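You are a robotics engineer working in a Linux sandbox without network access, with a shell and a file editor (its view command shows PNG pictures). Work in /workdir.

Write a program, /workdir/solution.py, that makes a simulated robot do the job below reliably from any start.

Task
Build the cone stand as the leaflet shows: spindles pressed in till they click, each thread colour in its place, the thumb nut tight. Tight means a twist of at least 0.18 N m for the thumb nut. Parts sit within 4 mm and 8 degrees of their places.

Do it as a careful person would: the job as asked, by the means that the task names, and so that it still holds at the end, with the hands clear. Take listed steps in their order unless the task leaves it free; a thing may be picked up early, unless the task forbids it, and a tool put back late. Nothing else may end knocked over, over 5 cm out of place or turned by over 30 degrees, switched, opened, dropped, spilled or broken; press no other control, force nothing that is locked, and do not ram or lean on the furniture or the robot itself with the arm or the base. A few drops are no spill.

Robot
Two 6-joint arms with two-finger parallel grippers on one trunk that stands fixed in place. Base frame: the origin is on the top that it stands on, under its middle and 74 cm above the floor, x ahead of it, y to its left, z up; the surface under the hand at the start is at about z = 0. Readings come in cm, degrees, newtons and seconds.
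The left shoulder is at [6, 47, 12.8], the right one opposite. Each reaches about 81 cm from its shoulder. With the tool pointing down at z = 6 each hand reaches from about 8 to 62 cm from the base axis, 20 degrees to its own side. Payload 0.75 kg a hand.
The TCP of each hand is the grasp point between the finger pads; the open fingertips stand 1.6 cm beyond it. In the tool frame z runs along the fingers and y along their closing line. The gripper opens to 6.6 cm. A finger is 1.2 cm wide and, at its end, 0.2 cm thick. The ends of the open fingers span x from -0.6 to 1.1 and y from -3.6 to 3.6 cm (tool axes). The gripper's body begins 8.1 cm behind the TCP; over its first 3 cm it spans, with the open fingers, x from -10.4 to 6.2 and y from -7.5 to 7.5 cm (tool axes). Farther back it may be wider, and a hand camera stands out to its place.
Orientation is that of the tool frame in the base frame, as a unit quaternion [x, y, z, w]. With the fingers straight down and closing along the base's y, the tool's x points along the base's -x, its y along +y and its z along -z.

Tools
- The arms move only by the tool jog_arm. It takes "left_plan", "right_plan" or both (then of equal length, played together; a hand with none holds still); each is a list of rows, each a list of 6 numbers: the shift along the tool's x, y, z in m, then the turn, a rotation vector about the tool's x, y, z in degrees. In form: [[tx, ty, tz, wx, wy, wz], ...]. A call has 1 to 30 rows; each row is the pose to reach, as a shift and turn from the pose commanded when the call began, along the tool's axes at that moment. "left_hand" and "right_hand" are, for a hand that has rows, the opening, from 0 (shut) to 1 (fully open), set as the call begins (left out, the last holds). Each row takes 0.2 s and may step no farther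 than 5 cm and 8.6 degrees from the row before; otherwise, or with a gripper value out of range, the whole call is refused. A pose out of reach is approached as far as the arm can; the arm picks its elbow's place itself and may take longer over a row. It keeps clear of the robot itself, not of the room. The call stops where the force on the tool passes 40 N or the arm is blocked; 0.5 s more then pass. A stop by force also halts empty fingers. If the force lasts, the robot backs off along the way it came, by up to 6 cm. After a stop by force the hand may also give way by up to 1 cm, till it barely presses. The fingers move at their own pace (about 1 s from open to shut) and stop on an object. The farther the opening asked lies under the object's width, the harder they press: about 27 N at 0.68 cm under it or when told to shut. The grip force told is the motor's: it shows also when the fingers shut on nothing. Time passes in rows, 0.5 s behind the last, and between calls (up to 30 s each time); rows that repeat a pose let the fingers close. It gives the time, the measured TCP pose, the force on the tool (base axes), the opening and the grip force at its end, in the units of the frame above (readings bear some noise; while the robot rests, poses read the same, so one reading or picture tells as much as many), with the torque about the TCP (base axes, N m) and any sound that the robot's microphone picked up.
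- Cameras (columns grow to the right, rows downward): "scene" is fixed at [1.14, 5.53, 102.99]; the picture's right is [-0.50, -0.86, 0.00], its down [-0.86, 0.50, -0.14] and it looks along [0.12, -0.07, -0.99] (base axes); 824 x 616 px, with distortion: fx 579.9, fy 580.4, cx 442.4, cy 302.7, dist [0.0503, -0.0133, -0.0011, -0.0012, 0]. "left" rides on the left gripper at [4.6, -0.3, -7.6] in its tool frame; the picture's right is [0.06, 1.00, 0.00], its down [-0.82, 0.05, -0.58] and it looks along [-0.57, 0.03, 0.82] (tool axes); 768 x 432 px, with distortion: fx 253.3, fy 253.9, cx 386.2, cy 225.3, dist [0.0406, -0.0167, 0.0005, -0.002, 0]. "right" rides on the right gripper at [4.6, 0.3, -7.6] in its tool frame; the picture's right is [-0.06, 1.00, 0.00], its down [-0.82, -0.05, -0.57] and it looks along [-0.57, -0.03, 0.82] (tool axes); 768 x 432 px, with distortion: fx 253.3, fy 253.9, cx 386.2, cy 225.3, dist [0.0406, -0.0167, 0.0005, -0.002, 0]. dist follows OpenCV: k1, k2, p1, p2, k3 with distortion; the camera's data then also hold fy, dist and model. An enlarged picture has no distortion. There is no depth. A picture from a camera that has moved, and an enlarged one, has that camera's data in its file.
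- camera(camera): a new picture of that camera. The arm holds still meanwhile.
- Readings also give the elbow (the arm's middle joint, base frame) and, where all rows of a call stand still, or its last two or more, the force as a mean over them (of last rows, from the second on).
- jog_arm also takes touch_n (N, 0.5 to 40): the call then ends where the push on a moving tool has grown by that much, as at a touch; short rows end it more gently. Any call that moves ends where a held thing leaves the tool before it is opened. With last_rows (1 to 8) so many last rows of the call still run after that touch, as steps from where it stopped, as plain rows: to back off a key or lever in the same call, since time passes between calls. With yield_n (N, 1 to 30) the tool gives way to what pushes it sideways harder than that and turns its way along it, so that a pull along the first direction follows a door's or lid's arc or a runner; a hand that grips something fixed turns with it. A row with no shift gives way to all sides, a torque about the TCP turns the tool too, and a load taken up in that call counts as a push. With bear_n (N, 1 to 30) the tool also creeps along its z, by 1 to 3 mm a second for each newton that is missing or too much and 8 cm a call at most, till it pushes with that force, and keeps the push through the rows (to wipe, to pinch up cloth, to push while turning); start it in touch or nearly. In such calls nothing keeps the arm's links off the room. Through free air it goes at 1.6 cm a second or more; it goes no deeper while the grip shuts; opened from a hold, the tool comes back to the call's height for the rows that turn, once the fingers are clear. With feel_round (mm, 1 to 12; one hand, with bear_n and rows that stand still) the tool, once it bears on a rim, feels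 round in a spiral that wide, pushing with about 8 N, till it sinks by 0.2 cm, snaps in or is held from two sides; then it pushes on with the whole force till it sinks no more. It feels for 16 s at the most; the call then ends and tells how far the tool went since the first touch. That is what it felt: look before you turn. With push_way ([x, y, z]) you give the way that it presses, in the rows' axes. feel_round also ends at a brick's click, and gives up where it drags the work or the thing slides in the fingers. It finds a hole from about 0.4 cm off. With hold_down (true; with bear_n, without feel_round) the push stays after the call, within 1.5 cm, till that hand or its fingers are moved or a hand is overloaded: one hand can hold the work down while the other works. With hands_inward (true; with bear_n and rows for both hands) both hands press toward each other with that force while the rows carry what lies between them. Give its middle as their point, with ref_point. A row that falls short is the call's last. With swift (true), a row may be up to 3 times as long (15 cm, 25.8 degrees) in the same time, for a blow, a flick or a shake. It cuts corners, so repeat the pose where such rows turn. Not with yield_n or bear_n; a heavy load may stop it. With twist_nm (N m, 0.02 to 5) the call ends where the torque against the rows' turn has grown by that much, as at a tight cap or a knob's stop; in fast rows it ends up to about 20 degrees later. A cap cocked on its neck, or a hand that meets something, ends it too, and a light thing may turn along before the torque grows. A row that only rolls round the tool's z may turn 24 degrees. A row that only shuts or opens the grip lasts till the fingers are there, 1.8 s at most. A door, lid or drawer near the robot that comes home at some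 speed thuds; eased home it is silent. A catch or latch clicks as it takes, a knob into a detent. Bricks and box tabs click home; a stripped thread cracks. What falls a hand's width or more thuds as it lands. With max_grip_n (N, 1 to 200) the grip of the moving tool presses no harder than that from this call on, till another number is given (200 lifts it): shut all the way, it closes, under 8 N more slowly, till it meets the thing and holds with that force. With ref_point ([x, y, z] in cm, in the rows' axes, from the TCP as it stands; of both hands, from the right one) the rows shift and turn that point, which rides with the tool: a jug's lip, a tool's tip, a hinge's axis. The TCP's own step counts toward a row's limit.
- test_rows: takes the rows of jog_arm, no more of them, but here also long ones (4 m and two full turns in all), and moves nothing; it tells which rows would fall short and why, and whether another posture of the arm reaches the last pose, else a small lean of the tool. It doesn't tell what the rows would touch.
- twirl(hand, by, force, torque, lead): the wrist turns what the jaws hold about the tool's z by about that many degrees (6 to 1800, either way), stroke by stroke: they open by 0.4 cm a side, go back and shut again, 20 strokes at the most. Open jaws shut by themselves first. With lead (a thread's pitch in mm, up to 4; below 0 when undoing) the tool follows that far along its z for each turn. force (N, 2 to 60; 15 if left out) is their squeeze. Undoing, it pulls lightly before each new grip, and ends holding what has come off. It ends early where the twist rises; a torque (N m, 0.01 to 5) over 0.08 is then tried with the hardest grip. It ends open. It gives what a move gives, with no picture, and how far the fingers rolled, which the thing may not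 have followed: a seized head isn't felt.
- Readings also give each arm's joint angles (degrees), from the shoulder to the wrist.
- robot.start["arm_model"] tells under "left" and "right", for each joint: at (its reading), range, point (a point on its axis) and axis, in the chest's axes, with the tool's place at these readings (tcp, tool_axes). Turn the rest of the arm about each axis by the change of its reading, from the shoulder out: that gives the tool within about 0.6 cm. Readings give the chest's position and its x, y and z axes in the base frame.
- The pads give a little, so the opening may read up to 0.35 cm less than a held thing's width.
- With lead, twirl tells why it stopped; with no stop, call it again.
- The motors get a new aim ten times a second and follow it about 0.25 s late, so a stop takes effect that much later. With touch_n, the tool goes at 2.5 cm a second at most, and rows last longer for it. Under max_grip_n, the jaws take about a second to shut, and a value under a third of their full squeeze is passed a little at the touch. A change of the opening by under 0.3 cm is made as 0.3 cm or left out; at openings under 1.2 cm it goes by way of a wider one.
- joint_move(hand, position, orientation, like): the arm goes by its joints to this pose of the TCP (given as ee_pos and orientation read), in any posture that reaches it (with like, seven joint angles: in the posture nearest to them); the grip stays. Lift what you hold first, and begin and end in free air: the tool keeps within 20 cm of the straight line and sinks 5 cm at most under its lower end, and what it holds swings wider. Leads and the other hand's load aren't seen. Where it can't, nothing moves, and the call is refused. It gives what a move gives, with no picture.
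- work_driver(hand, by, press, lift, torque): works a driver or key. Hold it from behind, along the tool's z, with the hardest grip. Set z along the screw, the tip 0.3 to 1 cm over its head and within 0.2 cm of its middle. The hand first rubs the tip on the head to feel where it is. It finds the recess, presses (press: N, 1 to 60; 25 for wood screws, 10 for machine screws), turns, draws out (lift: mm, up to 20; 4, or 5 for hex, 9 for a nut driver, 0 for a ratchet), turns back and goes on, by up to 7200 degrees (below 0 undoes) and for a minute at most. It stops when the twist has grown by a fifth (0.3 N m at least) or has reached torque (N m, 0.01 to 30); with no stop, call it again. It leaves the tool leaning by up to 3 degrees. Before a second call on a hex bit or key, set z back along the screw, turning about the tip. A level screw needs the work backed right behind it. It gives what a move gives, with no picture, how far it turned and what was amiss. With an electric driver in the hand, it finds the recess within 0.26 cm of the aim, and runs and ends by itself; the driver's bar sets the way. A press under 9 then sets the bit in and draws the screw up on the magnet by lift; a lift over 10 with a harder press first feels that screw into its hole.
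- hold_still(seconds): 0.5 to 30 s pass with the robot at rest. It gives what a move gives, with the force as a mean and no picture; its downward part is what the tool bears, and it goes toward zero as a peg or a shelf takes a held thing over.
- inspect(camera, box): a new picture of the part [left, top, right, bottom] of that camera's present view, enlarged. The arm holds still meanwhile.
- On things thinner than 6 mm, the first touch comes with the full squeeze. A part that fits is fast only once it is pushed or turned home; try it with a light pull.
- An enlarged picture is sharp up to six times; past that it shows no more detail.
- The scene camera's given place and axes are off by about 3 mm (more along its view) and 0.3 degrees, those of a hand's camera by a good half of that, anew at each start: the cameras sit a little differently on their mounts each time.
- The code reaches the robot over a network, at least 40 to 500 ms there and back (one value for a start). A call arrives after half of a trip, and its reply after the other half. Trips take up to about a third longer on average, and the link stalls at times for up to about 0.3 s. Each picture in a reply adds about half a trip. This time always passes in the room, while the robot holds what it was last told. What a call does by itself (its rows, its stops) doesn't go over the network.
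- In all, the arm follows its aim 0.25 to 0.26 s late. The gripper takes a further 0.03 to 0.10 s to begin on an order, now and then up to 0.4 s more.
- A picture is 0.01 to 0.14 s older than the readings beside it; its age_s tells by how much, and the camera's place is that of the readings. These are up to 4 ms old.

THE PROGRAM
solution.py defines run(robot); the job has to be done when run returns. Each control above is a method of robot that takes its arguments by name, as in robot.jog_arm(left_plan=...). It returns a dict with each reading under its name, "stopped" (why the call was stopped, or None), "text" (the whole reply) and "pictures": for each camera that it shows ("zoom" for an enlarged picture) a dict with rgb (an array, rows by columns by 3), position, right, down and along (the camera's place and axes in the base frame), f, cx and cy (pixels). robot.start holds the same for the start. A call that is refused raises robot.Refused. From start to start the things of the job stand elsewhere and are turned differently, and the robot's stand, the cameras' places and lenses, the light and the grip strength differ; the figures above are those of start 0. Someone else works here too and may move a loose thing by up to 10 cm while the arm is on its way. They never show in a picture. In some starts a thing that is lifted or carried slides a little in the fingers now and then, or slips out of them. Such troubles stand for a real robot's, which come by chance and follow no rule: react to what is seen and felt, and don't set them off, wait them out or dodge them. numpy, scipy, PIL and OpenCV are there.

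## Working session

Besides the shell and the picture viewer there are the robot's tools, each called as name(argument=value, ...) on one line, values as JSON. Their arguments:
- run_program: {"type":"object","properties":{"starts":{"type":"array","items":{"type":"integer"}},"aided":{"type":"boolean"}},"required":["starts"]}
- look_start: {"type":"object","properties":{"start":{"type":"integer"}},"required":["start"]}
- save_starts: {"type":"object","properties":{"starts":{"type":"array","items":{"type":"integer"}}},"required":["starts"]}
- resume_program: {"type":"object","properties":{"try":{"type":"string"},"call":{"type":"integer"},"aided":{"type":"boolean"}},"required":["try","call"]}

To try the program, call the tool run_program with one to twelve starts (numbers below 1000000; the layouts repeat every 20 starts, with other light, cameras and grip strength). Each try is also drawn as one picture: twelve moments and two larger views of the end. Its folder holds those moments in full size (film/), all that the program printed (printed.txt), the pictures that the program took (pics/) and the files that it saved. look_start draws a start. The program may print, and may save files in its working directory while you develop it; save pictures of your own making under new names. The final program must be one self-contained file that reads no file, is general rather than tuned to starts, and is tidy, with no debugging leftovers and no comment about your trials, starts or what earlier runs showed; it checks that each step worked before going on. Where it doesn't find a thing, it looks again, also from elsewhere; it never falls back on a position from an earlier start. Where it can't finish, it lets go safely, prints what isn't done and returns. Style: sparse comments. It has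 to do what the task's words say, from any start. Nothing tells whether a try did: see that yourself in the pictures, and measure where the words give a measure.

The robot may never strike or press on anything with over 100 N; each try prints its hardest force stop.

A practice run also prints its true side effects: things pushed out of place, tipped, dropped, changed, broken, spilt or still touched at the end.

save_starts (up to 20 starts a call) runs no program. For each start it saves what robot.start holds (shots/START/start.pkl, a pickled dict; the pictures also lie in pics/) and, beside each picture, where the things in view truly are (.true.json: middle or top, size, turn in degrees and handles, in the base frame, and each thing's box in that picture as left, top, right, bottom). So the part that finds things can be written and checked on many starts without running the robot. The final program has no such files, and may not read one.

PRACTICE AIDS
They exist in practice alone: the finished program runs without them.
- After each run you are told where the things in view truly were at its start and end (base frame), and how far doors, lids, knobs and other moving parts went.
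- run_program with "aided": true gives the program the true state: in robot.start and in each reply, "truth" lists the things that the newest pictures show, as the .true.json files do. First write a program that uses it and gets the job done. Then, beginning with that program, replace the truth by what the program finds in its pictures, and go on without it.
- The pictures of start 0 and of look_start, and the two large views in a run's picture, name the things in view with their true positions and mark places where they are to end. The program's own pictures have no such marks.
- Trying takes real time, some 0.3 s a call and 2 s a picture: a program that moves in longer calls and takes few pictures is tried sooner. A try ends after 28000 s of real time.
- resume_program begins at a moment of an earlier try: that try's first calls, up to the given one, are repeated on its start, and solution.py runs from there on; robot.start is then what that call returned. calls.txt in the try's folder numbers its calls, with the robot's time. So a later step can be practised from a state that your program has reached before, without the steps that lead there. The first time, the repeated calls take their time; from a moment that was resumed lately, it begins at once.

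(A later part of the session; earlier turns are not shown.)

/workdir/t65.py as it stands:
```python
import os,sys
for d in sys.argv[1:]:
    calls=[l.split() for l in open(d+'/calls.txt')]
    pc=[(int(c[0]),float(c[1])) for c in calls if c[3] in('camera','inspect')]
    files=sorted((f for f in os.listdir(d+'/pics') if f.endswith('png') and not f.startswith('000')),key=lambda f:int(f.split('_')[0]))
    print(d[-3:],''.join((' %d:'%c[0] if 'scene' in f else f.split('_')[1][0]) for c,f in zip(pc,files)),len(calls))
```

```bash
cd /workdir; grep -vE '^(again|rating|cal |fingers|  sink|gauge|STATE|  locate|offsets)' runs/030_start262/notes.txt | sed -E 's/ +/ /g' | cut -c1-190 | head -150
```

```text
found base 0.95 [24.43 -2.78 3.4 ] 0.64 [0.95 0.71 0.48]
found leaflet 0.95 [ 50.05 -11.24 13.41] 1.64 [0.95 0.49 0.39]
found spindle block 0.93 [12.57 19.91 1.98] 0.61 [0.93 0.66 0.52]
found red cone 0.84 [ 23.25 -22.14 5.18] 0.15 [0.84 0.42]
found guide bar 0.88 [10.4 -2.84 1.31] -179.33 [0.88 0.57 0.53]
found foam pad 0.99 [40.22 25.77 0.38] -0.03 [0.99 0.95 0.93]
found foam pad 0.95 [22.23 15.76 1.08] -0. [0.95 0.93 0.57]
found foam pad 0.93 [29.89 28.03 1.04] -0. [0.93 0.57 0.55]
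found cone holder 0.81 [ 10.13 -16.84 2.8 ] 0.01 [0.81 0.48 0.4 ]
found mast 0.81 [35.95 -1.37 1.98] 0.57 [0.81 0.7 0.64]
found thumb nut 0.92 [35.96 13.67 1.34] 0. [0.92 0.59 0.47]
found cone holder 0.81 [ 4.85 -24.97 2.63] 0.04 [0.81 0.48 0.4 ]
found yellow cone 0.87 [ 33.23 -23.73 5.5 ] -0. [0.87]
found cone holder 0.82 [ 10.4 -32.43 2.79] -0. [0.82 0.39 0.35]
found blue cone 0.78 [ 28.81 -35.34 4.69] 0.12 []
plan spindle left 0.61 3.2 tilt 20. at [0. 0. 4.] [-69.58 -25.48 152.73 -6.76 31.76 5.46]
locate spindle [0.8 0.97] 0.97 moved [ 0.12 -0.13 -0.01] z 1.27 tilt 0.
 trim [-0.35 0.03 -0.05] [-0.15 -0.06 -0.12]
 trim [0.32 0. 0.15] [-0.19 -0.42 0.16]
 trim [ 0.19 -0.09 0.27] [-0.6 0.08 0.58]
 trim [-0.26 0.11 -0.26] [ 0.76 1.17 -0.61]
 at [-0.18 0.14 -0.24] F [-1.4 0.5 0.7]
grip spindle 0.84 1. [ 0.29 -0.13 0.23] 32.9
watch 6.1 [-0. 62.]
 gauge base [ 0.01 -0. -0. 0. -0. 0.06] ndle [ 0.07 0.09 -0.1 -0.77 0.09 0.23] cam [-0.1 -0.14 -0.02 0.22 0.09 -0.08] cam [ 0.04 -0.14 -0.01 -0.01 0.17 0.22] 64/65 157/177 35/47 23/24 rough 
 gauge base [ 0. -0. -0. 0. 0. -0.] ndle [-0. 0. -0.01 -0.04 0.04 0.01] cam [-0. -0. -0. -0. 0.01 -0.01] cam [-0.01 -0. 0. -0.01 0.04 0. ] 59/65 161/177 25/47 19/24 rough 
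 in hand 0.73 [-0.01 -0. 0.01] [-0.24 0.26 0.09]
 gauge base [ 0. -0. -0. 0. 0. -0.] ndle [-0. -0. -0.02 -0.01 0.06 0. ] cam [-0. -0. 0. -0. 0.01 -0.01] cam [-0. -0. 0. -0. 0.02 0. ] 60/66 160/177 28/47 19/24 rough 
lined spindle [0.91 0.66] [ 0.4 -0.19 0.41] [-0.67 1.23 0.33] release 0.
 sunk 0.08 [ 0.03 -0.08] Fz 5.2
 sunk -0.5 [-0.28 0.12] Fz 3.7
watch 5.29 [ 1. 62.]
 gauge base [ 0. -0. -0. -0. -0. -0.01] ndle [ 0.03 -0. 0.24 -0.54 1.08 0.21] cam [-0.03 0.01 -0.02 0.06 0.09 -0.04] cam [-0. -0.02 0.03 -0.02 0. 0.03] 44/45 141/162 26/34 9/11 rough [-0.02 
 gauge base [ 0. -0. 0. 0. 0. -0.01] ndle [ 0.01 0. 0.01 -0. 0.02 0. ] cam [-0. 0. 0. 0.01 0. -0.01] cam [-0.01 -0. 0.01 -0.01 0.03 -0. ] 43/44 151/161 16/33 8/10 rough 
 in hand 0.68 [ 0.22 0.13 -0.43] [ 1.95 -7.97 -0.58]
 gauge base [-0. -0. -0. 0. 0. -0.] ndle [-0.01 0. -0.01 0.05 0.03 -0.01] cam [-0. 0. 0. 0.01 0.01 -0.01] cam [-0. -0. -0. -0. 0.02 0. ] 44/44 150/160 25/38 7/10 rough 
 is in 0.67 -0.35 [-0.12 -0.01] 6.86
 press 6. -0.52 [-0.16 -0.07] Fz 5.6
 press 10.67 -0.62 [-0.17 -0.05] Fz 14.3
 !! left call 69 heard: snap
 press 15.33 -1.14 [-0.23 0.06] Fz 16.4
CLICK True
watch 4.61 [ 1. 62.]
 gauge base [-0. 0. -0. 0. 0. -0.] ndle [-0. 0. 0.01 0.8 -0.09 -0. ] cam [-0.07 0.02 -0.01 0.05 0.01 0.06] cam [-0.02 -0.03 -0. -0.05 0.06 -0.02] 55/55 127/150 44/55 37/46 rough [-0.07 0.04 
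 gauge base [-0. 0. -0. -0. 0. 0.01] ndle [-0. 0. 0. 0.12 0.06 0. ] cam [ 0. -0. 0.01 -0.02 -0.01 0.01] cam [ 0.01 0.01 -0.02 0.02 -0. 0. ] 50/55 144/150 41/61 39/47 rough 
SEATED? spindle 0.74 [-0. 0. 0.01] [ 0.92 -0.05 -0. ]
 TRUE steel spindle [23.1, -10.1, 5.6] 90. 1 [1.4, 9.9]
plan spindle left 0.23 3.2 tilt 10. at [0. 0. 4.] [-71.59 -10.28 137.65 -8.29 41.77 19.39]
locate spindle [0.82 0.96] 0.96 moved [ 0.16 -0.11 -0.05] z 1.23 tilt 0.04
 trim [ 0.14 -0.19 0.1 ] [-0.05 -0.3 0.3 ]
 trim [ 0.09 -0.04 -0.01] [ 0.13 -0.14 -0.07]
 at [-0.09 0.04 0.01] F [-0.9 0.6 1.3]
grip spindle 0.84 1. [ 0. -0.18 0.04] 32.9
watch 8.94 [-30. 62.]
 gauge base [ 0. 0.01 -0. 0. -0. 0.09] ndle [ 0.09 0.22 0.04 0.47 0.09 -0.08] cam [-0.23 -0.11 -0.1 0.16 0.01 0.03] cam [-0.01 -0.13 0.02 0.06 0.19 0.26] 61/69 182/213 48/49 24/27 rough [-0.
 gauge base [ 0. -0. -0. -0. 0. -0.01] ndle [-0.01 0.01 0.01 0.1 0. -0.01] cam [-0.01 -0. -0.01 0.01 0. -0.01] cam [-0.01 0.01 0.02 0.01 0.02 -0.02] 59/74 170/211 46/52 25/28 rough 
lined spindle [0.8 0.89] [0. 0.48 0.45] [ 0.73 0.55 -0.52] release 0.
 sunk -0. [-0.11 -0.11] Fz 3.9
 sunk 0.04 [ 0.01 -0.1 ] Fz 6.4
 sunk 0.04 [ 0.02 -0.09] Fz 5.3
watch 6.74 [-30. 62.]
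watch 6.15 [-105. 42.]
 gauge base [-0.01 -0.01 0. 0. -0. 0.03] ndle [ 0. 0.03 0.01 -0.52 0.12 0.1 ] cam [0.02 0.04 0. 0.27 0.02 0.07] cam [0.03 0.02 0.02 0.01 0.01 0. ] cam [-0.07 -0.05 -0.01 -0.2 0.19 -0.01] 86/
 gauge base [ 0. -0. 0. -0. 0. -0.] ndle [-0. 0. -0. -0.03 -0.04 0.01] cam [-0. -0. 0. 0.02 0. 0.01] cam [-0.01 0.01 0. 0.02 0.02 -0.02] cam [-0.03 -0.01 0.03 -0.01 0.01 -0.02] 68/86 170/213
lined spindle [0.81 0.95] [-0.1 0.05 -0.36] [-0.52 -0.5 0.41] release 0.
 sunk 0.06 [ 0.03 -0.04] Fz 3.
 sunk -0.43 [-0.07 -0.05] Fz 4.1
watch 8.07 [-15. 62.]
 gauge base [ 0. -0.02 0. 0. 0. -0.01] ndle [ 0.04 0.01 -0.04 0.67 0.54 -0.12] cam [-0.07 -0. -0.05 -0.01 0.08 -0.01] cam [ 0.01 -0.18 0.11 -0.12 0.2 0.22] 49/52 150/170 38/40 9/11 rough [-0
 gauge base [-0. 0. -0. -0. 0. 0.] ndle [ 0.01 -0. -0. 0.02 -0.01 -0. ] cam [-0. 0. 0. 0.01 0.01 -0.01] cam [-0. 0. -0.01 0.01 0.04 0. ] 51/53 149/171 40/40 8/10 rough 
 is in 0.96 -0.37 [-0.07 0. ] 2.2
 press 6. -0.49 [-0.13 0.05] Fz 3.8
 press 10.67 -0.69 [-0.17 0.04] Fz 11.2
 !! left call 132 heard: snap
 press 15.33 -1.07 [-0.21 0.15] Fz 11.9
CLICK True
watch 9.61 [-30. 62.]
 gauge base [-0.01 0.01 -0. -0. -0. -0. ] ndle [-0.01 0. -0. -2.13 -1.75 -0. ] cam [-0.02 0.05 0.02 0.41 0.36 -0.24] cam [ 0.01 0.08 -0.08 0.12 -0.04 0.02] 62/63 168/197 43/53 46/50 rough [ 
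 gauge base [ 0. 0. 0. -0. 0. 0.] ndle [-0. -0. -0. -0.05 -0.03 -0. ] cam [ 0. -0. 0. 0.01 0.03 -0.01] cam [-0.01 0.01 0.01 0.03 0.01 -0.02] 60/63 153/202 44/61 32/45 rough 
SEATED? spindle 0.72 [-0.01 0. -0. ] [-2.2 -1.75 -0. ]
 TRUE steel spindle [22.8, -2.0, 5.7] 107. 4 [1.4, 10.0]
plan spindle left 0.42 3.2 tilt 10. at [0. 0. 4.] [-71.37 -1.1 127.45 -14.32 45.18 53.47]
locate spindle [0.64 0.38] 0.38 moved [-0.23 0.55 0. ] z 1.28 tilt 0.
locate spindle [0.6 0.31] 0.31 moved [ 3.36 2.99 -0.68] z 0.6 tilt 0.05
TROUBLE Lost('the spindle is not where it was') call 142
 TRUE trouble steel spindle [23.1, -10.1, 5.7] 90. 0 [1.4, 9.9]
 TRUE trouble steel spindle [22.8, -2.0, 5.7] 107. 4 [1.4, 10.0]
 TRUE trouble steel spindle [13.1, 15.8, 5.4] 87. 6 [1.1, 9.7]
refresh blue cone 1.5 0.59 0.56 [-1.32 1.26 0.46 3.82 2.78 -0. ]
REFOUND spindle [22.17 -0.44 6.85] [-0. -0. 1.]
 TRUE refound steel spindle [23.1, -10.1, 5.7] 90. 0 [1.4, 9.9]
 TRUE refound steel spindle [22.8, -2.0, 5.7] 107. 4 [1.4, 10.0]
 TRUE refound steel spindle [13.1, 15.8, 5.4] 87. 6 [1.1, 9.7]
refresh spindle 1.5 0.33 0.81 [-0.55 -0.34 -0. -0.02 0.04 -0. ]
refresh mast 1.5 0.64 0.76 [-0.04 -0.8 0.05 -0. -0. 0.08]
plan spindle left 0.02 3.2 tilt 0. at [0. 0. 4.] [-70.31 34.16 69.49 -4.44 75.3 -11.41]
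locate spindle [] 0.16 moved [-3.56 -0.45 -2. ] z 0.6 tilt 0.01
locate spindle [] 0.32 moved [ 0.6 -0.09 -0. ] z 2.6 tilt 0.01
TROUBLE Lost('the spindle is not where it was') call 151
 TRUE trouble steel spindle [23.1, -10.1, 5.7] 90. 0 [1.4, 9.9]
 TRUE trouble steel spindle [22.8, -2.0, 5.7] 107. 4 [1.4, 10.0]
 TRUE trouble steel spindle [13.1, 15.8, 5.4] 87. 6 [1.1, 9.7]
refresh spindle 1.5 0.41 0.4 [ 0.41 0.02 0. 0.01 -0.02 0. ]
refresh spindle 12 0.41 0.5 [ 0.77 -2.66 0. 0.01 -0.02 0. ]
refresh mast 1.5 0.71 0.71 [-0.16 -0.28 -0.01 0.01 0. 0.41]
refresh mast 1.5 0.59 0.6 [ 0.2 -0.3 0.02 0.01 0.01 -0.39]
refresh blue cone 1.5 0.49 0.78 [-1.11 1.91 0.81 5.05 2.75 0.01]
refresh thumb nut 1.5 0.68 0.8 [ 0.06 -0.18 0.15 0.59 -1.67 0. ]
refresh spindle 1.5 0.24 0.24 [-0.22 0.7 0.01 0.01 -0.01 0. ]
refresh spindle 12 0.24 0.76 [ 1.54 -2.21 -0.01 0.02 -0.04 0. ]
refresh mast 1.5 0.6 0.75 [-0.06 -0.51 0.3 0.01 0. 0. ]
refresh spindle 1.5 0.3 0.34 [-0.13 0.74 -0.79 9.03 0.5 1.22]
refresh spindle 12 0.3 0.59 [-0.56 2.12 0.01 -0.01 0.01 -0. ]
refresh guide bar 1.5 0.69 0.94 [ 0.05 0.6 -0.04 -0. 0.02 -0.19]
refresh thumb nut 1.5 0.56 0.9 [-0.12 0.88 -0.18 -0.76 1.39 -0. ]
refresh spindle 1.5 0.09 0.61 [-0.73 2.16 -0.81 8.88 0.64 0.74]
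refresh spindle 12 0.09 0.63 [-0.74 1.62 0.01 -0. -0. -0. ]
refresh guide bar 1.5 0.7 0.91 [-0.25 -0.65 -0.01 0.01 -0.01 0.11]
refresh thumb nut 1.5 0.45 0.91 [-0.11 -0.65 -0.04 0.19 0.79 -0. ]
refresh cone holder 1.5 0.67 0.51 [-0.21 -0.35 0.19 -0.33 -0.34 0. ]
refresh mast 1.5 0.61 0.76 [ 0.35 0.3 -0.72 0. 0. -0.05]
REFOUND spindle [12.92 39.79 0.51] [0.7 0.72 0. ]
 TRUE refound steel spindle [23.1, -10.1, 5.7] 90. 0 [1.4, 9.9]
 TRUE refound steel spindle [22.8, -2.0, 5.7] 107. 4 [1.4, 10.0]
 TRUE refound steel spindle [13.1, 15.8, 5.4] 87. 6 [1.1, 9.7]
stopover spindle None None
locate spindle [0.37 0.37 0.32 0.31 0.29 0.28] 0.36 moved [0.24 0.66 2.15] z 2.66 tilt 105.
locate spindle [0.62 0.91] 0.91 moved [ -3.07 -13.85 2.75] z 3.26 tilt 105.
plan spindle left 11.66 2.3 tilt 78. at [0. 0. 7.] [-73.73 -3.36 136.84 -19.55 54.78 56.57]
locate spindle [0.42 0.28] 0.12 moved [-1.13 1.24 -2.16] z 1.1 tilt 90.
locate spindle [0.53 0.56] 0.56 moved [ 8.56 -4.72 2.4 ] z 5.66 tilt 105.
plan spindle left 2.48 3.2 tilt 35. at [0. 0. 4.] [-71.58 22.84 105.79 1.45 91.63 29.03]
locate spindle [0.81 0.45] 0.45 moved [ 0.45 0.84 -4.56] z 1.1 tilt 90.
locate spindle [0.78 0.68] 0.68 moved [ 0.97 2.19 -2.09] z 3.57 tilt 105.
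stopover spindle None None
refresh spindle 1.5 0.28 0.59 [-0.94 1.99 2.09 -0. -0. 5.05]
refresh spindle 12 0.28 0.55 [ 0.92 -9.97 -0.31 0. -0. -6.13]
plan spindle left 6.24 3.2 tilt 42. at [0. 0. 5.5] [-66.72 20.18 110.93 -2.61 83.06 28.1 ]
locate spindle [0.58 0.82] 0.76 moved [-1.02 -1.56 -2.47] z 1.1 tilt 90.01
plan spindle left 7.44 3.2 tilt 57. at [0. 0. 5.5] [-68.15 23.48 108.28 -4.48 83.1 26.22]
locate spindle [0.62 0.7 ] 0.7 moved [-0.02 0.65 -0. ] z 1.1 tilt 90.
 trim [-0.2 0.57 -0.84] [ 1.95 0.23 -0.17]
 !! left call 191 stops so far: 1, the hardest at 50 N / stopped in row 3 (left hand): the force on the tool passed its limit at 50 N (the readings are from after the stop); the commanded po
 trim [-0.52 1.28 -2.6 ] [-0.23 -0.89 -0.53]
 !! left call 192 stops so far: 2, the hardest at 54 N / stopped in row 2 (left hand): the force on the tool passed its limit at 54 N (the readings are from after the stop); the commanded po
 trim [-0.49 1.21 -2.67] [ 2.02 -0.01 -0.64]
 !! left call 193 stops so far: 3, the hardest at 54 N / stopped in row 2 (left hand): the force on the tool passed its limit at 49 N (the readings are from after the stop); the commanded po
 trim [-0.5 1.21 -2.63] [ 2.23 0.15 -0.61]
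 !! left call 194 stops so far: 4, the hardest at 54 N / stopped in row 2 (left hand): the force on the tool passed its limit at 49 N (the readings are from after the stop); the commanded po
 at [ 0.49 -1.2 2.64] F [ 0.7 -2.4 5.3]
```

```bash
cd /workdir; grep -E 'TROUBLE|REFOUND|stops so far' runs/030_start2{63,72}/notes.txt | sed -E 's/ +/ /g' | cut -c10-190; ls -la --time-style=full-iso runs/030_start2*/printed.txt runs/026_start2*/printed.txt | cut -c30-; python3 t65.py runs/030_start2*
```

```text
start263/notes.txt:TROUBLE Lost('the blue cone is not where it was') call 498
start263/notes.txt:REFOUND blue cone [ 42.78 -33. 5.28] [-0.04 0.05 1. ]
start272/notes.txt:TROUBLE Lost('the cone holder is not where it was') call 329
start272/notes.txt:REFOUND cone holder [ 27.38 -24.15 2.8 ] [ 0.01 -0.01 1. ]
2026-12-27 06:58:52.041178243 +0000 runs/026_start261/printed.txt
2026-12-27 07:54:08.441560190 +0000 runs/026_start262/printed.txt
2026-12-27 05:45:15.463296887 +0000 runs/026_start263/printed.txt
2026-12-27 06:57:49.344966840 +0000 runs/026_start264/printed.txt
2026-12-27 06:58:36.173740349 +0000 runs/026_start267/printed.txt
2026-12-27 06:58:50.313027826 +0000 runs/026_start268/printed.txt
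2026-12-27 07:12:28.407670234 +0000 runs/026_start270/printed.txt
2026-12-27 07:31:45.727591582 +0000 runs/026_start272/printed.txt
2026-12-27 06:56:25.738452994 +0000 runs/026_start275/printed.txt
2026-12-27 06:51:54.944636524 +0000 runs/026_start277/printed.txt
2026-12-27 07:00:15.518372938 +0000 runs/026_start278/printed.txt
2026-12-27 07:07:17.754025670 +0000 runs/026_start279/printed.txt
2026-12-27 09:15:20.328512583 +0000 runs/030_start262/printed.txt
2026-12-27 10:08:44.512238649 +0000 runs/030_start263/printed.txt
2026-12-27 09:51:41.720503822 +0000 runs/030_start272/printed.txt
262  3:llllrrrlllrrr 34:zzlzlzl 75:zzlzzlzlzl 139:zl 145:l 148:zl 154:rrrrllll 173:zl 177:zlzl 184:zz 198:z 210:zzzl 221:llllrrrr 240:zl 246:llllrrrr 265:zzl 271:zlzzz 282:zlzrzz 305:zrzzz 318
263  3:lllllrrrrrlllrrr 40:zzlzlzl 73:zzlzlzl 112:zzlzlzl 148:zzlzzlzzlzlzl 240:zzlzlzl 273:zzlzlzl 312:zzrzrzr 346:zzrzrzr 377:zlrlrzrz 427:zzzrzrzr 462:zzrzrzr 495:zr 501:rrrrllll 520:zzzrzrzrzzr 558:zrzrzrzr 593:rzzrzrrrzr 651:zzzlzlzlzrrzrzrzrzrzrzrzrzrzrzrzrzrzrzrzrzrzrzrzrzrzrzrzrzrzrzrzrzrzrzr 961
272  3:lllllrrrrrll 31:zzlzzlzzlzlzl 98:zzlzlzl 125:zzlzlzl 161:zzlzzlzlzl 224:zzlrlzl 258:zzlzlzl 290:zzrzrzr 321:z 331:rr 336:zzrzrzr 370:zlrlrzrz 421:zzrzrzr 455:zzrzrzr 487:zzrzrzr 519:zrzrzrzr 553:rzzrzrrzr 596:zzzlzlzlzrrzrzrzrzrzrzrzrzrzrzrzrzrzrzrzrzrzrzrzrzrzrzrzrzrzrzrzrzrzr 933
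```

```bash
cd /workdir; ls; cat src/g_find.py
```

```text
build.py
dev.py
e1.py
ed.py
lib.py
m_all.py
m_body.py
m_data.py
m_drop.py
m_exp.py
m_full.py
m_job.py
m_late.py
m_osc.py
m_plain.py
m_probe.py
m_top.py
mk.sh
mn.sh
mock.py
mont.py
mv.py
notes.sh
old
pics
resume.py
runs
shots
solution.py
src
start0
t1.py
t10.py
t11.py
t12.py
t13.py
t14.py
t15.py
t16.py
t17.py
t18.py
t19.py
t2.py
t20.py
t21.py
t22.py
t23.py
t24.py
t25.py
t26.py
t27.py
t28.py
t29.py
t3.py
t30.py
t31.py
t32.py
t33.py
t34.py
t35.py
t36.py
t37.py
t38.py
t4.py
t40.py
t41.py
t42.py
t43.py
t44.py
t45.py
t46.py
t47.py
t48.py
t49.py
t5.py
t50.py
t51.py
t52.py
t53.py
t54.py
t55.py
t56.py
t57.py
t58.py
t6.py
t60.py
t61.py
t62.py
t63.py
t64.py
t65.py
t66.py
t67.py
t6b.py
t7.py
t8.py
t9.py
view
# ---------------------------------------------------------------- finding things

def grounded(kind, R, place, floor):
    """The pose of a part that is turned as R, touches the floor and has its middle over the place."""
    T = pose(R=R) @ pose(-kind.solid.middle)
    return pose((*place[:2], floor - put(T, kind.solid.corners)[:, 2].min())) @ T


def resting(kind, place, yaw, fallen=False, floor=MAT):
    """The pose of a part that stands or lies on its side."""
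    R = spin(yaw)
    if fallen:
        z0, r0, z1, r1, _ = kind.flanks[0]
        R = R @ spin(90 + np.degrees(np.arctan2(r0 - r1, z1 - z0)), 0)
    return grounded(kind, R, place, floor)


def spindle_holes(room):
    return ([room.all(BLOCK)[0].T @ pose(hole) for hole in BLOCK_HOLES]
            + [room.base.T @ pose((*hole, SPINDLE_FOOT + 0.4)) for hole in HOLES])


def footings(room, view, kind, T, floor):
    """The poses that look like T in the view and in which the part would rest. The floor is for parts that stay put."""
    middle, upright = put(T, kind.solid.middle), T[2, 2] > 0.8
    if upright or not kind.round:
        axis = T[:3, abs(T[2, :3]).argmax()]
        T = about(middle, tipped(axis * np.sign(axis[2]), UP)) @ T

    def lowered(T, height):
        ray = middle - view.T[:3, 3]
        return pose(ray * (height - put(T, kind.solid.corners)[:, 2].min()) / ray[2]) @ T

    if kind in (BASE, LEAFLET, BLOCK):
        return [lowered(T, floor)]
    if kind is SPINDLE and upright:
        foot = lowered(T, floor)[:3, 3]
        holes = [hole for hole in spindle_holes(room) if norm((foot - hole[:3, 3]) * (1, 1, 3)) < 2.5]
        heights = [hole[2, 3] for hole in holes] + [height for height in room.floors(foot) if abs(foot[2] - height) < 0.83]
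        leaning = [hole @ about(0.4 * UP, pose(R=turn(tilt))) for hole in holes if room.base.beyond(hole[:3, 3]).max() < 0
                   for tilt in lathe((0, 5), (0, 10), sides=10)]  # one that has not clicked stands loose
        return [lowered(T, height) for height in heights] + leaning
    if kind is MAST:
        on_rests = RESTS.distance(room.mat.T, put(lowered(T, 0.9), kind.solid.cloud)) < 0.1
        return [lowered(T, RESTS.high[2] if on_rests else MAT)]
    found = [lowered(T, height) for height in (MAT, 0, *TOPS.values())
             if height in room.floors(put(lowered(T, height), kind.solid.middle))]
    place, radius = put(lowered(T, MAT / 2), kind.solid.middle), kind.solid.high[0]
    beyond = room.mat.beyond(place)
    for side in np.flatnonzero((beyond > -0.6) & (beyond.max() < radius + 2)) if upright and kind.round else ():
        outward = room.mat.T[:3, side] * np.sign(room.mat.T[:3, side] @ (place - room.mat.middle))
        run = radius + np.clip(beyond[side] - 0.2 * kind.solid.middle[2], 0, radius)
        found.append(lowered(about(middle, tipped(UP, UP + outward * MAT / run)) @ T, 0))
    return found


def refine(view, kind, T, screens, rise=0.3, tilt=0.5, reaches=(0.6, 0.4, 0.25, 0.15)):
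    """Fits a part's edges, starting from T. Gives the share of them that match and its pose."""
    middle = put(T, kind.solid.middle)
    changes, matched = align([(view, edges_in(view, kind, T, screens), lambda D: inv(view.T) @ about(middle, D[0]) @ T)],
                             [(0.6, 0.6, rise, tilt, tilt, 0.01 if kind.round and T[2, 2] > 0.9 else 5)], reaches)
    return share_of(matched), about(middle, changes[0]) @ T


def visible(view, kind, T, screens):
    return in_sight(view, put(T, kind.fixed[::3, :3]), screens).mean()


def spot(room, view, kind, poses, radius, but=(), moved=False):
    """The likeliest part of that kind round the poses that is not known yet: its merit and its pose."""
    screens, floor = room.screens(but), put(poses[0], kind.solid.corners)[:, 2].min()
    step = 0.6 if norm(kind.solid.high - kind.solid.low) > 16 and kind is not MAST else 0.35

    def doubt(T):
        middle = put(T, kind.solid.middle)
        missed = sum(other is kind and norm(place - middle) < 2.5 for other, place in room.misses)
        far = np.clip(0.012 * (room.mat.beyond(middle).max() - 5) if room.mat else 0, 0, 0.15)
        return far + 0.08 * missed + (0.3 * max(0.7 - room.novelty(put(T, kind.solid.cloud[::5])), 0) if moved else 0)

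    def appraised(T):
        free = kind.round and (kind is not SPINDLE or 0.8 < T[2, 2] < 0.999)
        share, T = refine(view, kind, T, screens, 0.05 if kind is SPINDLE else 0.25, 2.5 if free else 0.1)
        crowded = (moved or radius > 5) and any(other.kind.solid.distance(other.T, put(T, kind.solid.cloud)) < -0.5
                                                for other in room.things if other not in but)
        return (share + outline_scores(view, kind, T, np.zeros((1, 3)), step, screens)[0]) / 2 - doubt(T) - 0.15 * crowded, T

    found = []
    scanned = sorted(scan(view, kind, poses, radius, step)[:400], key=lambda pair: 2 * doubt(pair[1]) - pair[0])
    for T in poses[:1] * (radius < 5) + [T for _, T in scanned]:
        if len(found) == 6:
            break
        if not room.taken(put(T, kind.solid.middle), but) and visible(view, kind, T, screens) > 0.4:
            options = [appraised(F) for F in footings(room, view, kind, T, floor) if not room.taken(put(F, kind.solid.middle), but)]
            found += [likeliest(options)] if options else []
    DEV.cands = np.array([f[0] for f in sorted(found, key=lambda pair: -pair[0])])  #dev
    for merit, T in sorted(found, key=lambda pair: -pair[0])[:2]:
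        if 0.45 < merit < 0.8:
            along = np.outer((-2.4, -1.2, 1.2, 2.4) if kind in (SPINDLE, MAST) and abs(T[2, 2]) < 0.5 else (), T[:3, 2])
            found += [appraised(pose(shift) @ T) for shift in np.r_[lathe((0, 2 * step), sides=4), along]]
    return likeliest(found)


def likeliest(found):
    return max(found, key=lambda pair: pair[0], default=(0, None))


PARTS = [('base', BASE, 1), ('leaflet', LEAFLET, 1), ('spindle block', BLOCK, 1), ('red cone', CONES[0], 1),
         ('yellow cone', CONES[1], 1), ('blue cone', CONES[2], 1), ('guide bar', BAR, 1), ('foam pad', PAD, 3),
         ('cone holder', HOLDER, 3), ('mast', MAST, 1), ('thumb nut', NUT, 1)]


def stances(kind, place, any_way=False, floor=MAT):
    """The ways in which a part may rest at the place: as laid out, or in any way."""
    if kind is LEAFLET:
        return [resting(kind, place, 0, floor=0)]
    if not any_way:
        yaws = (0,) if kind.round or kind is BLOCK else (0, 180)
        return [resting(kind, place, yaw, kind is MAST, RESTS.high[2] if kind is MAST else floor) for yaw in yaws]
    if kind.round:
        fallen = range(0, 180 if kind is SPINDLE else 360, 12) if kind.flanks else ()
        return [resting(kind, place, 0, floor=floor)] + [resting(kind, place, yaw, True, floor) for yaw in fallen]
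    return [resting(kind, place, yaw, kind is MAST, floor) for yaw in range(0, 360, 5)]


def swivelled(kind, T, most):
    """T, and the poses in which the part would rest there if it had been pushed round by up to that much."""
    middle = put(T, kind.solid.middle)
    if kind.round and T[2, 2] > 0.9:
        return [T] + stances(kind, middle) * bool(T[2, 2] < 0.999)
    return [about(middle, spin(angle)) @ T for angle in sorted(range(-most, most + 1, 5), key=abs)]


def survey(room, views, least, any_way=False, parts=PARTS):
    """Adds the parts that are still unknown and show in the views. Gives the names of those that stay unknown."""
    missing = []
    for name, kind, count in parts:
        for _ in range(count - len(room.all(kind))):
            place, radius = ((50, 0), 18) if kind is LEAFLET else ((26, 0), 44)
            merit, T = likeliest([spot(room, view, kind, stances(kind, place, any_way), radius) for view in views])
            if merit < least:
                missing.append(name)
                break
            DEV.note('found', name, merit, put(T, kind.solid.middle), heading_of(T[:3, 0]), DEV.cands[:3])  #dev
            room.things.append(Thing(name, kind, T))
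            if kind is BLOCK:
                block = room.things[-1]
                room.things += [Thing('spindle', SPINDLE, block.T @ pose(hole), block) for hole in BLOCK_HOLES]
    return missing


def rise_over(room, arm, target):
    """Brings the arm's camera well above the target; whether it can get there."""
    poses = [sighting(arm, target, heading, tilt, 32) for heading in range(0, 360, 20) for tilt in (0, 15, 30, 45)]
    cloud = room.cloud(arm)
    for T in sorted(poses, key=lambda T: arm.strain(T) + T[2, 2] * 4)[:12]:
        if arm.strain(T) < 9 and room.clearance(arm, arm.joints_for(T), WIDEST, cloud) > 2:
            with suppress(Trouble):
                room.travel(arm, T, WIDEST)
            return True
    return False


def overview(room, arm, first=()):
    """Pictures of the first places and of the arm's side of the table by its own camera."""
    for target in [*first, *(np.array([x, y * arm.side, 0]) for x, y in ((32, 24), (12, 22), (38, 5)))]:
        if rise_over(room, arm, target):
            yield arm.look()


def refresh(room, view):
    """Follows the loose things that have been moved, as far as the view shows them."""
    held = [arm.held for arm in room.arms]
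    for thing in room.things:
        kind, screens = thing.kind, room.screens([thing])
        if thing.carrier or thing in held or kind is LEAFLET or visible(view, kind, thing.T, screens) < 0.5:
            continue
        share = refine(view, kind, thing.T, screens, reaches=(0.6, 0.4, 0.25))[0]
        for radius in [1.5] * bool(share < 0.72 and kind is not BASE) + [12] * bool(share < 0.5):
            merit, T = spot(room, view, kind, swivelled(kind, thing.T, 30), radius, [thing] + room.riders(thing), radius > 2)
            DEV.note('refresh', thing.name, radius, share, merit, T is not None and np.r_[(T - thing.T)[:3, 3], angles(T @ inv(thing.T))])  #dev
            if merit > 0.75 and (kind is not BASE or norm((T - thing.T)[:2, 3]) > 1.5):
                room.move(thing, T)
                break


def looks_round(room, place):
    """Pictures of the table: by the scene camera with the arms out of the way, then by the free hands' cameras."""
    for arm in room.arms:
        room.park(arm)
    yield room.scene()
    for arm in sorted(room.arms, key=lambda arm: norm(arm.shoulder - place)):
        if not arm.held:
            yield from overview(room, arm, [place])
            room.park(arm)


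def look_again(room, thing):
    """Finds a thing that has been moved or has fallen: the pose on which the views agree best."""
    kind, own = thing.kind, [thing] + room.riders(thing)
    holes = [T for T in spindle_holes(room) if kind is SPINDLE and not room.taken(put(T, 4 * UP), own)]
    searches = [([T], 1.5, False) for T in [thing.T] + holes]
    searches += [(stances(kind, thing.middle, True), 14, True), (stances(kind, room.mat.middle), 46, True)]
    if kind.round:
        searches += [(stances(kind, room.all(support)[0].middle, True, top), 11, True) for support, top in TOPS.items()]
    views, guesses = [], []
    for view in looks_round(room, thing.middle):
        refresh(room, view)
        screens = room.screens(own)
        for T, moved, merits in guesses:
            if visible(view, kind, T, screens) > 0.6:
                merits.append(spot(room, view, kind, [T], 1.5, own, moved)[0])
        for poses, radius, moved in searches + [(stances(kind, room.mat.middle, True), 44, True)] * (len(views) != 1):
            merit, T = spot(room, view, kind, poses, radius, own, moved)
            if merit: DEV.note('again', thing.name, radius, len(poses), DEV.cands, merit, put(T, kind.solid.middle), T[:3, 2], room.novelty(put(T, kind.solid.cloud[::5])))  #dev
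            if merit > 0.55:
                guesses.append((T, moved, [merit] + [spot(room, other, kind, [T], 1.5, own, moved)[0] for other, hiding in views
                                                     if visible(other, kind, T, hiding) > 0.6]))
            if merit > 0.85:
                break
        views.append((view, screens))
        rating, T = likeliest([((sum(merits) + max(merits) + 0.4) / (len(merits) + 2), T) for T, _, merits in guesses])
        DEV.note('rating', rating, rating and put(T, kind.solid.middle))  #dev
        if rating > 0.7:
            break
    if rating > 0.52 and (kind is not BASE or norm((T - thing.T)[:2]) > 1.5):
        room.move(thing, T)
        thing.carrier = None
```

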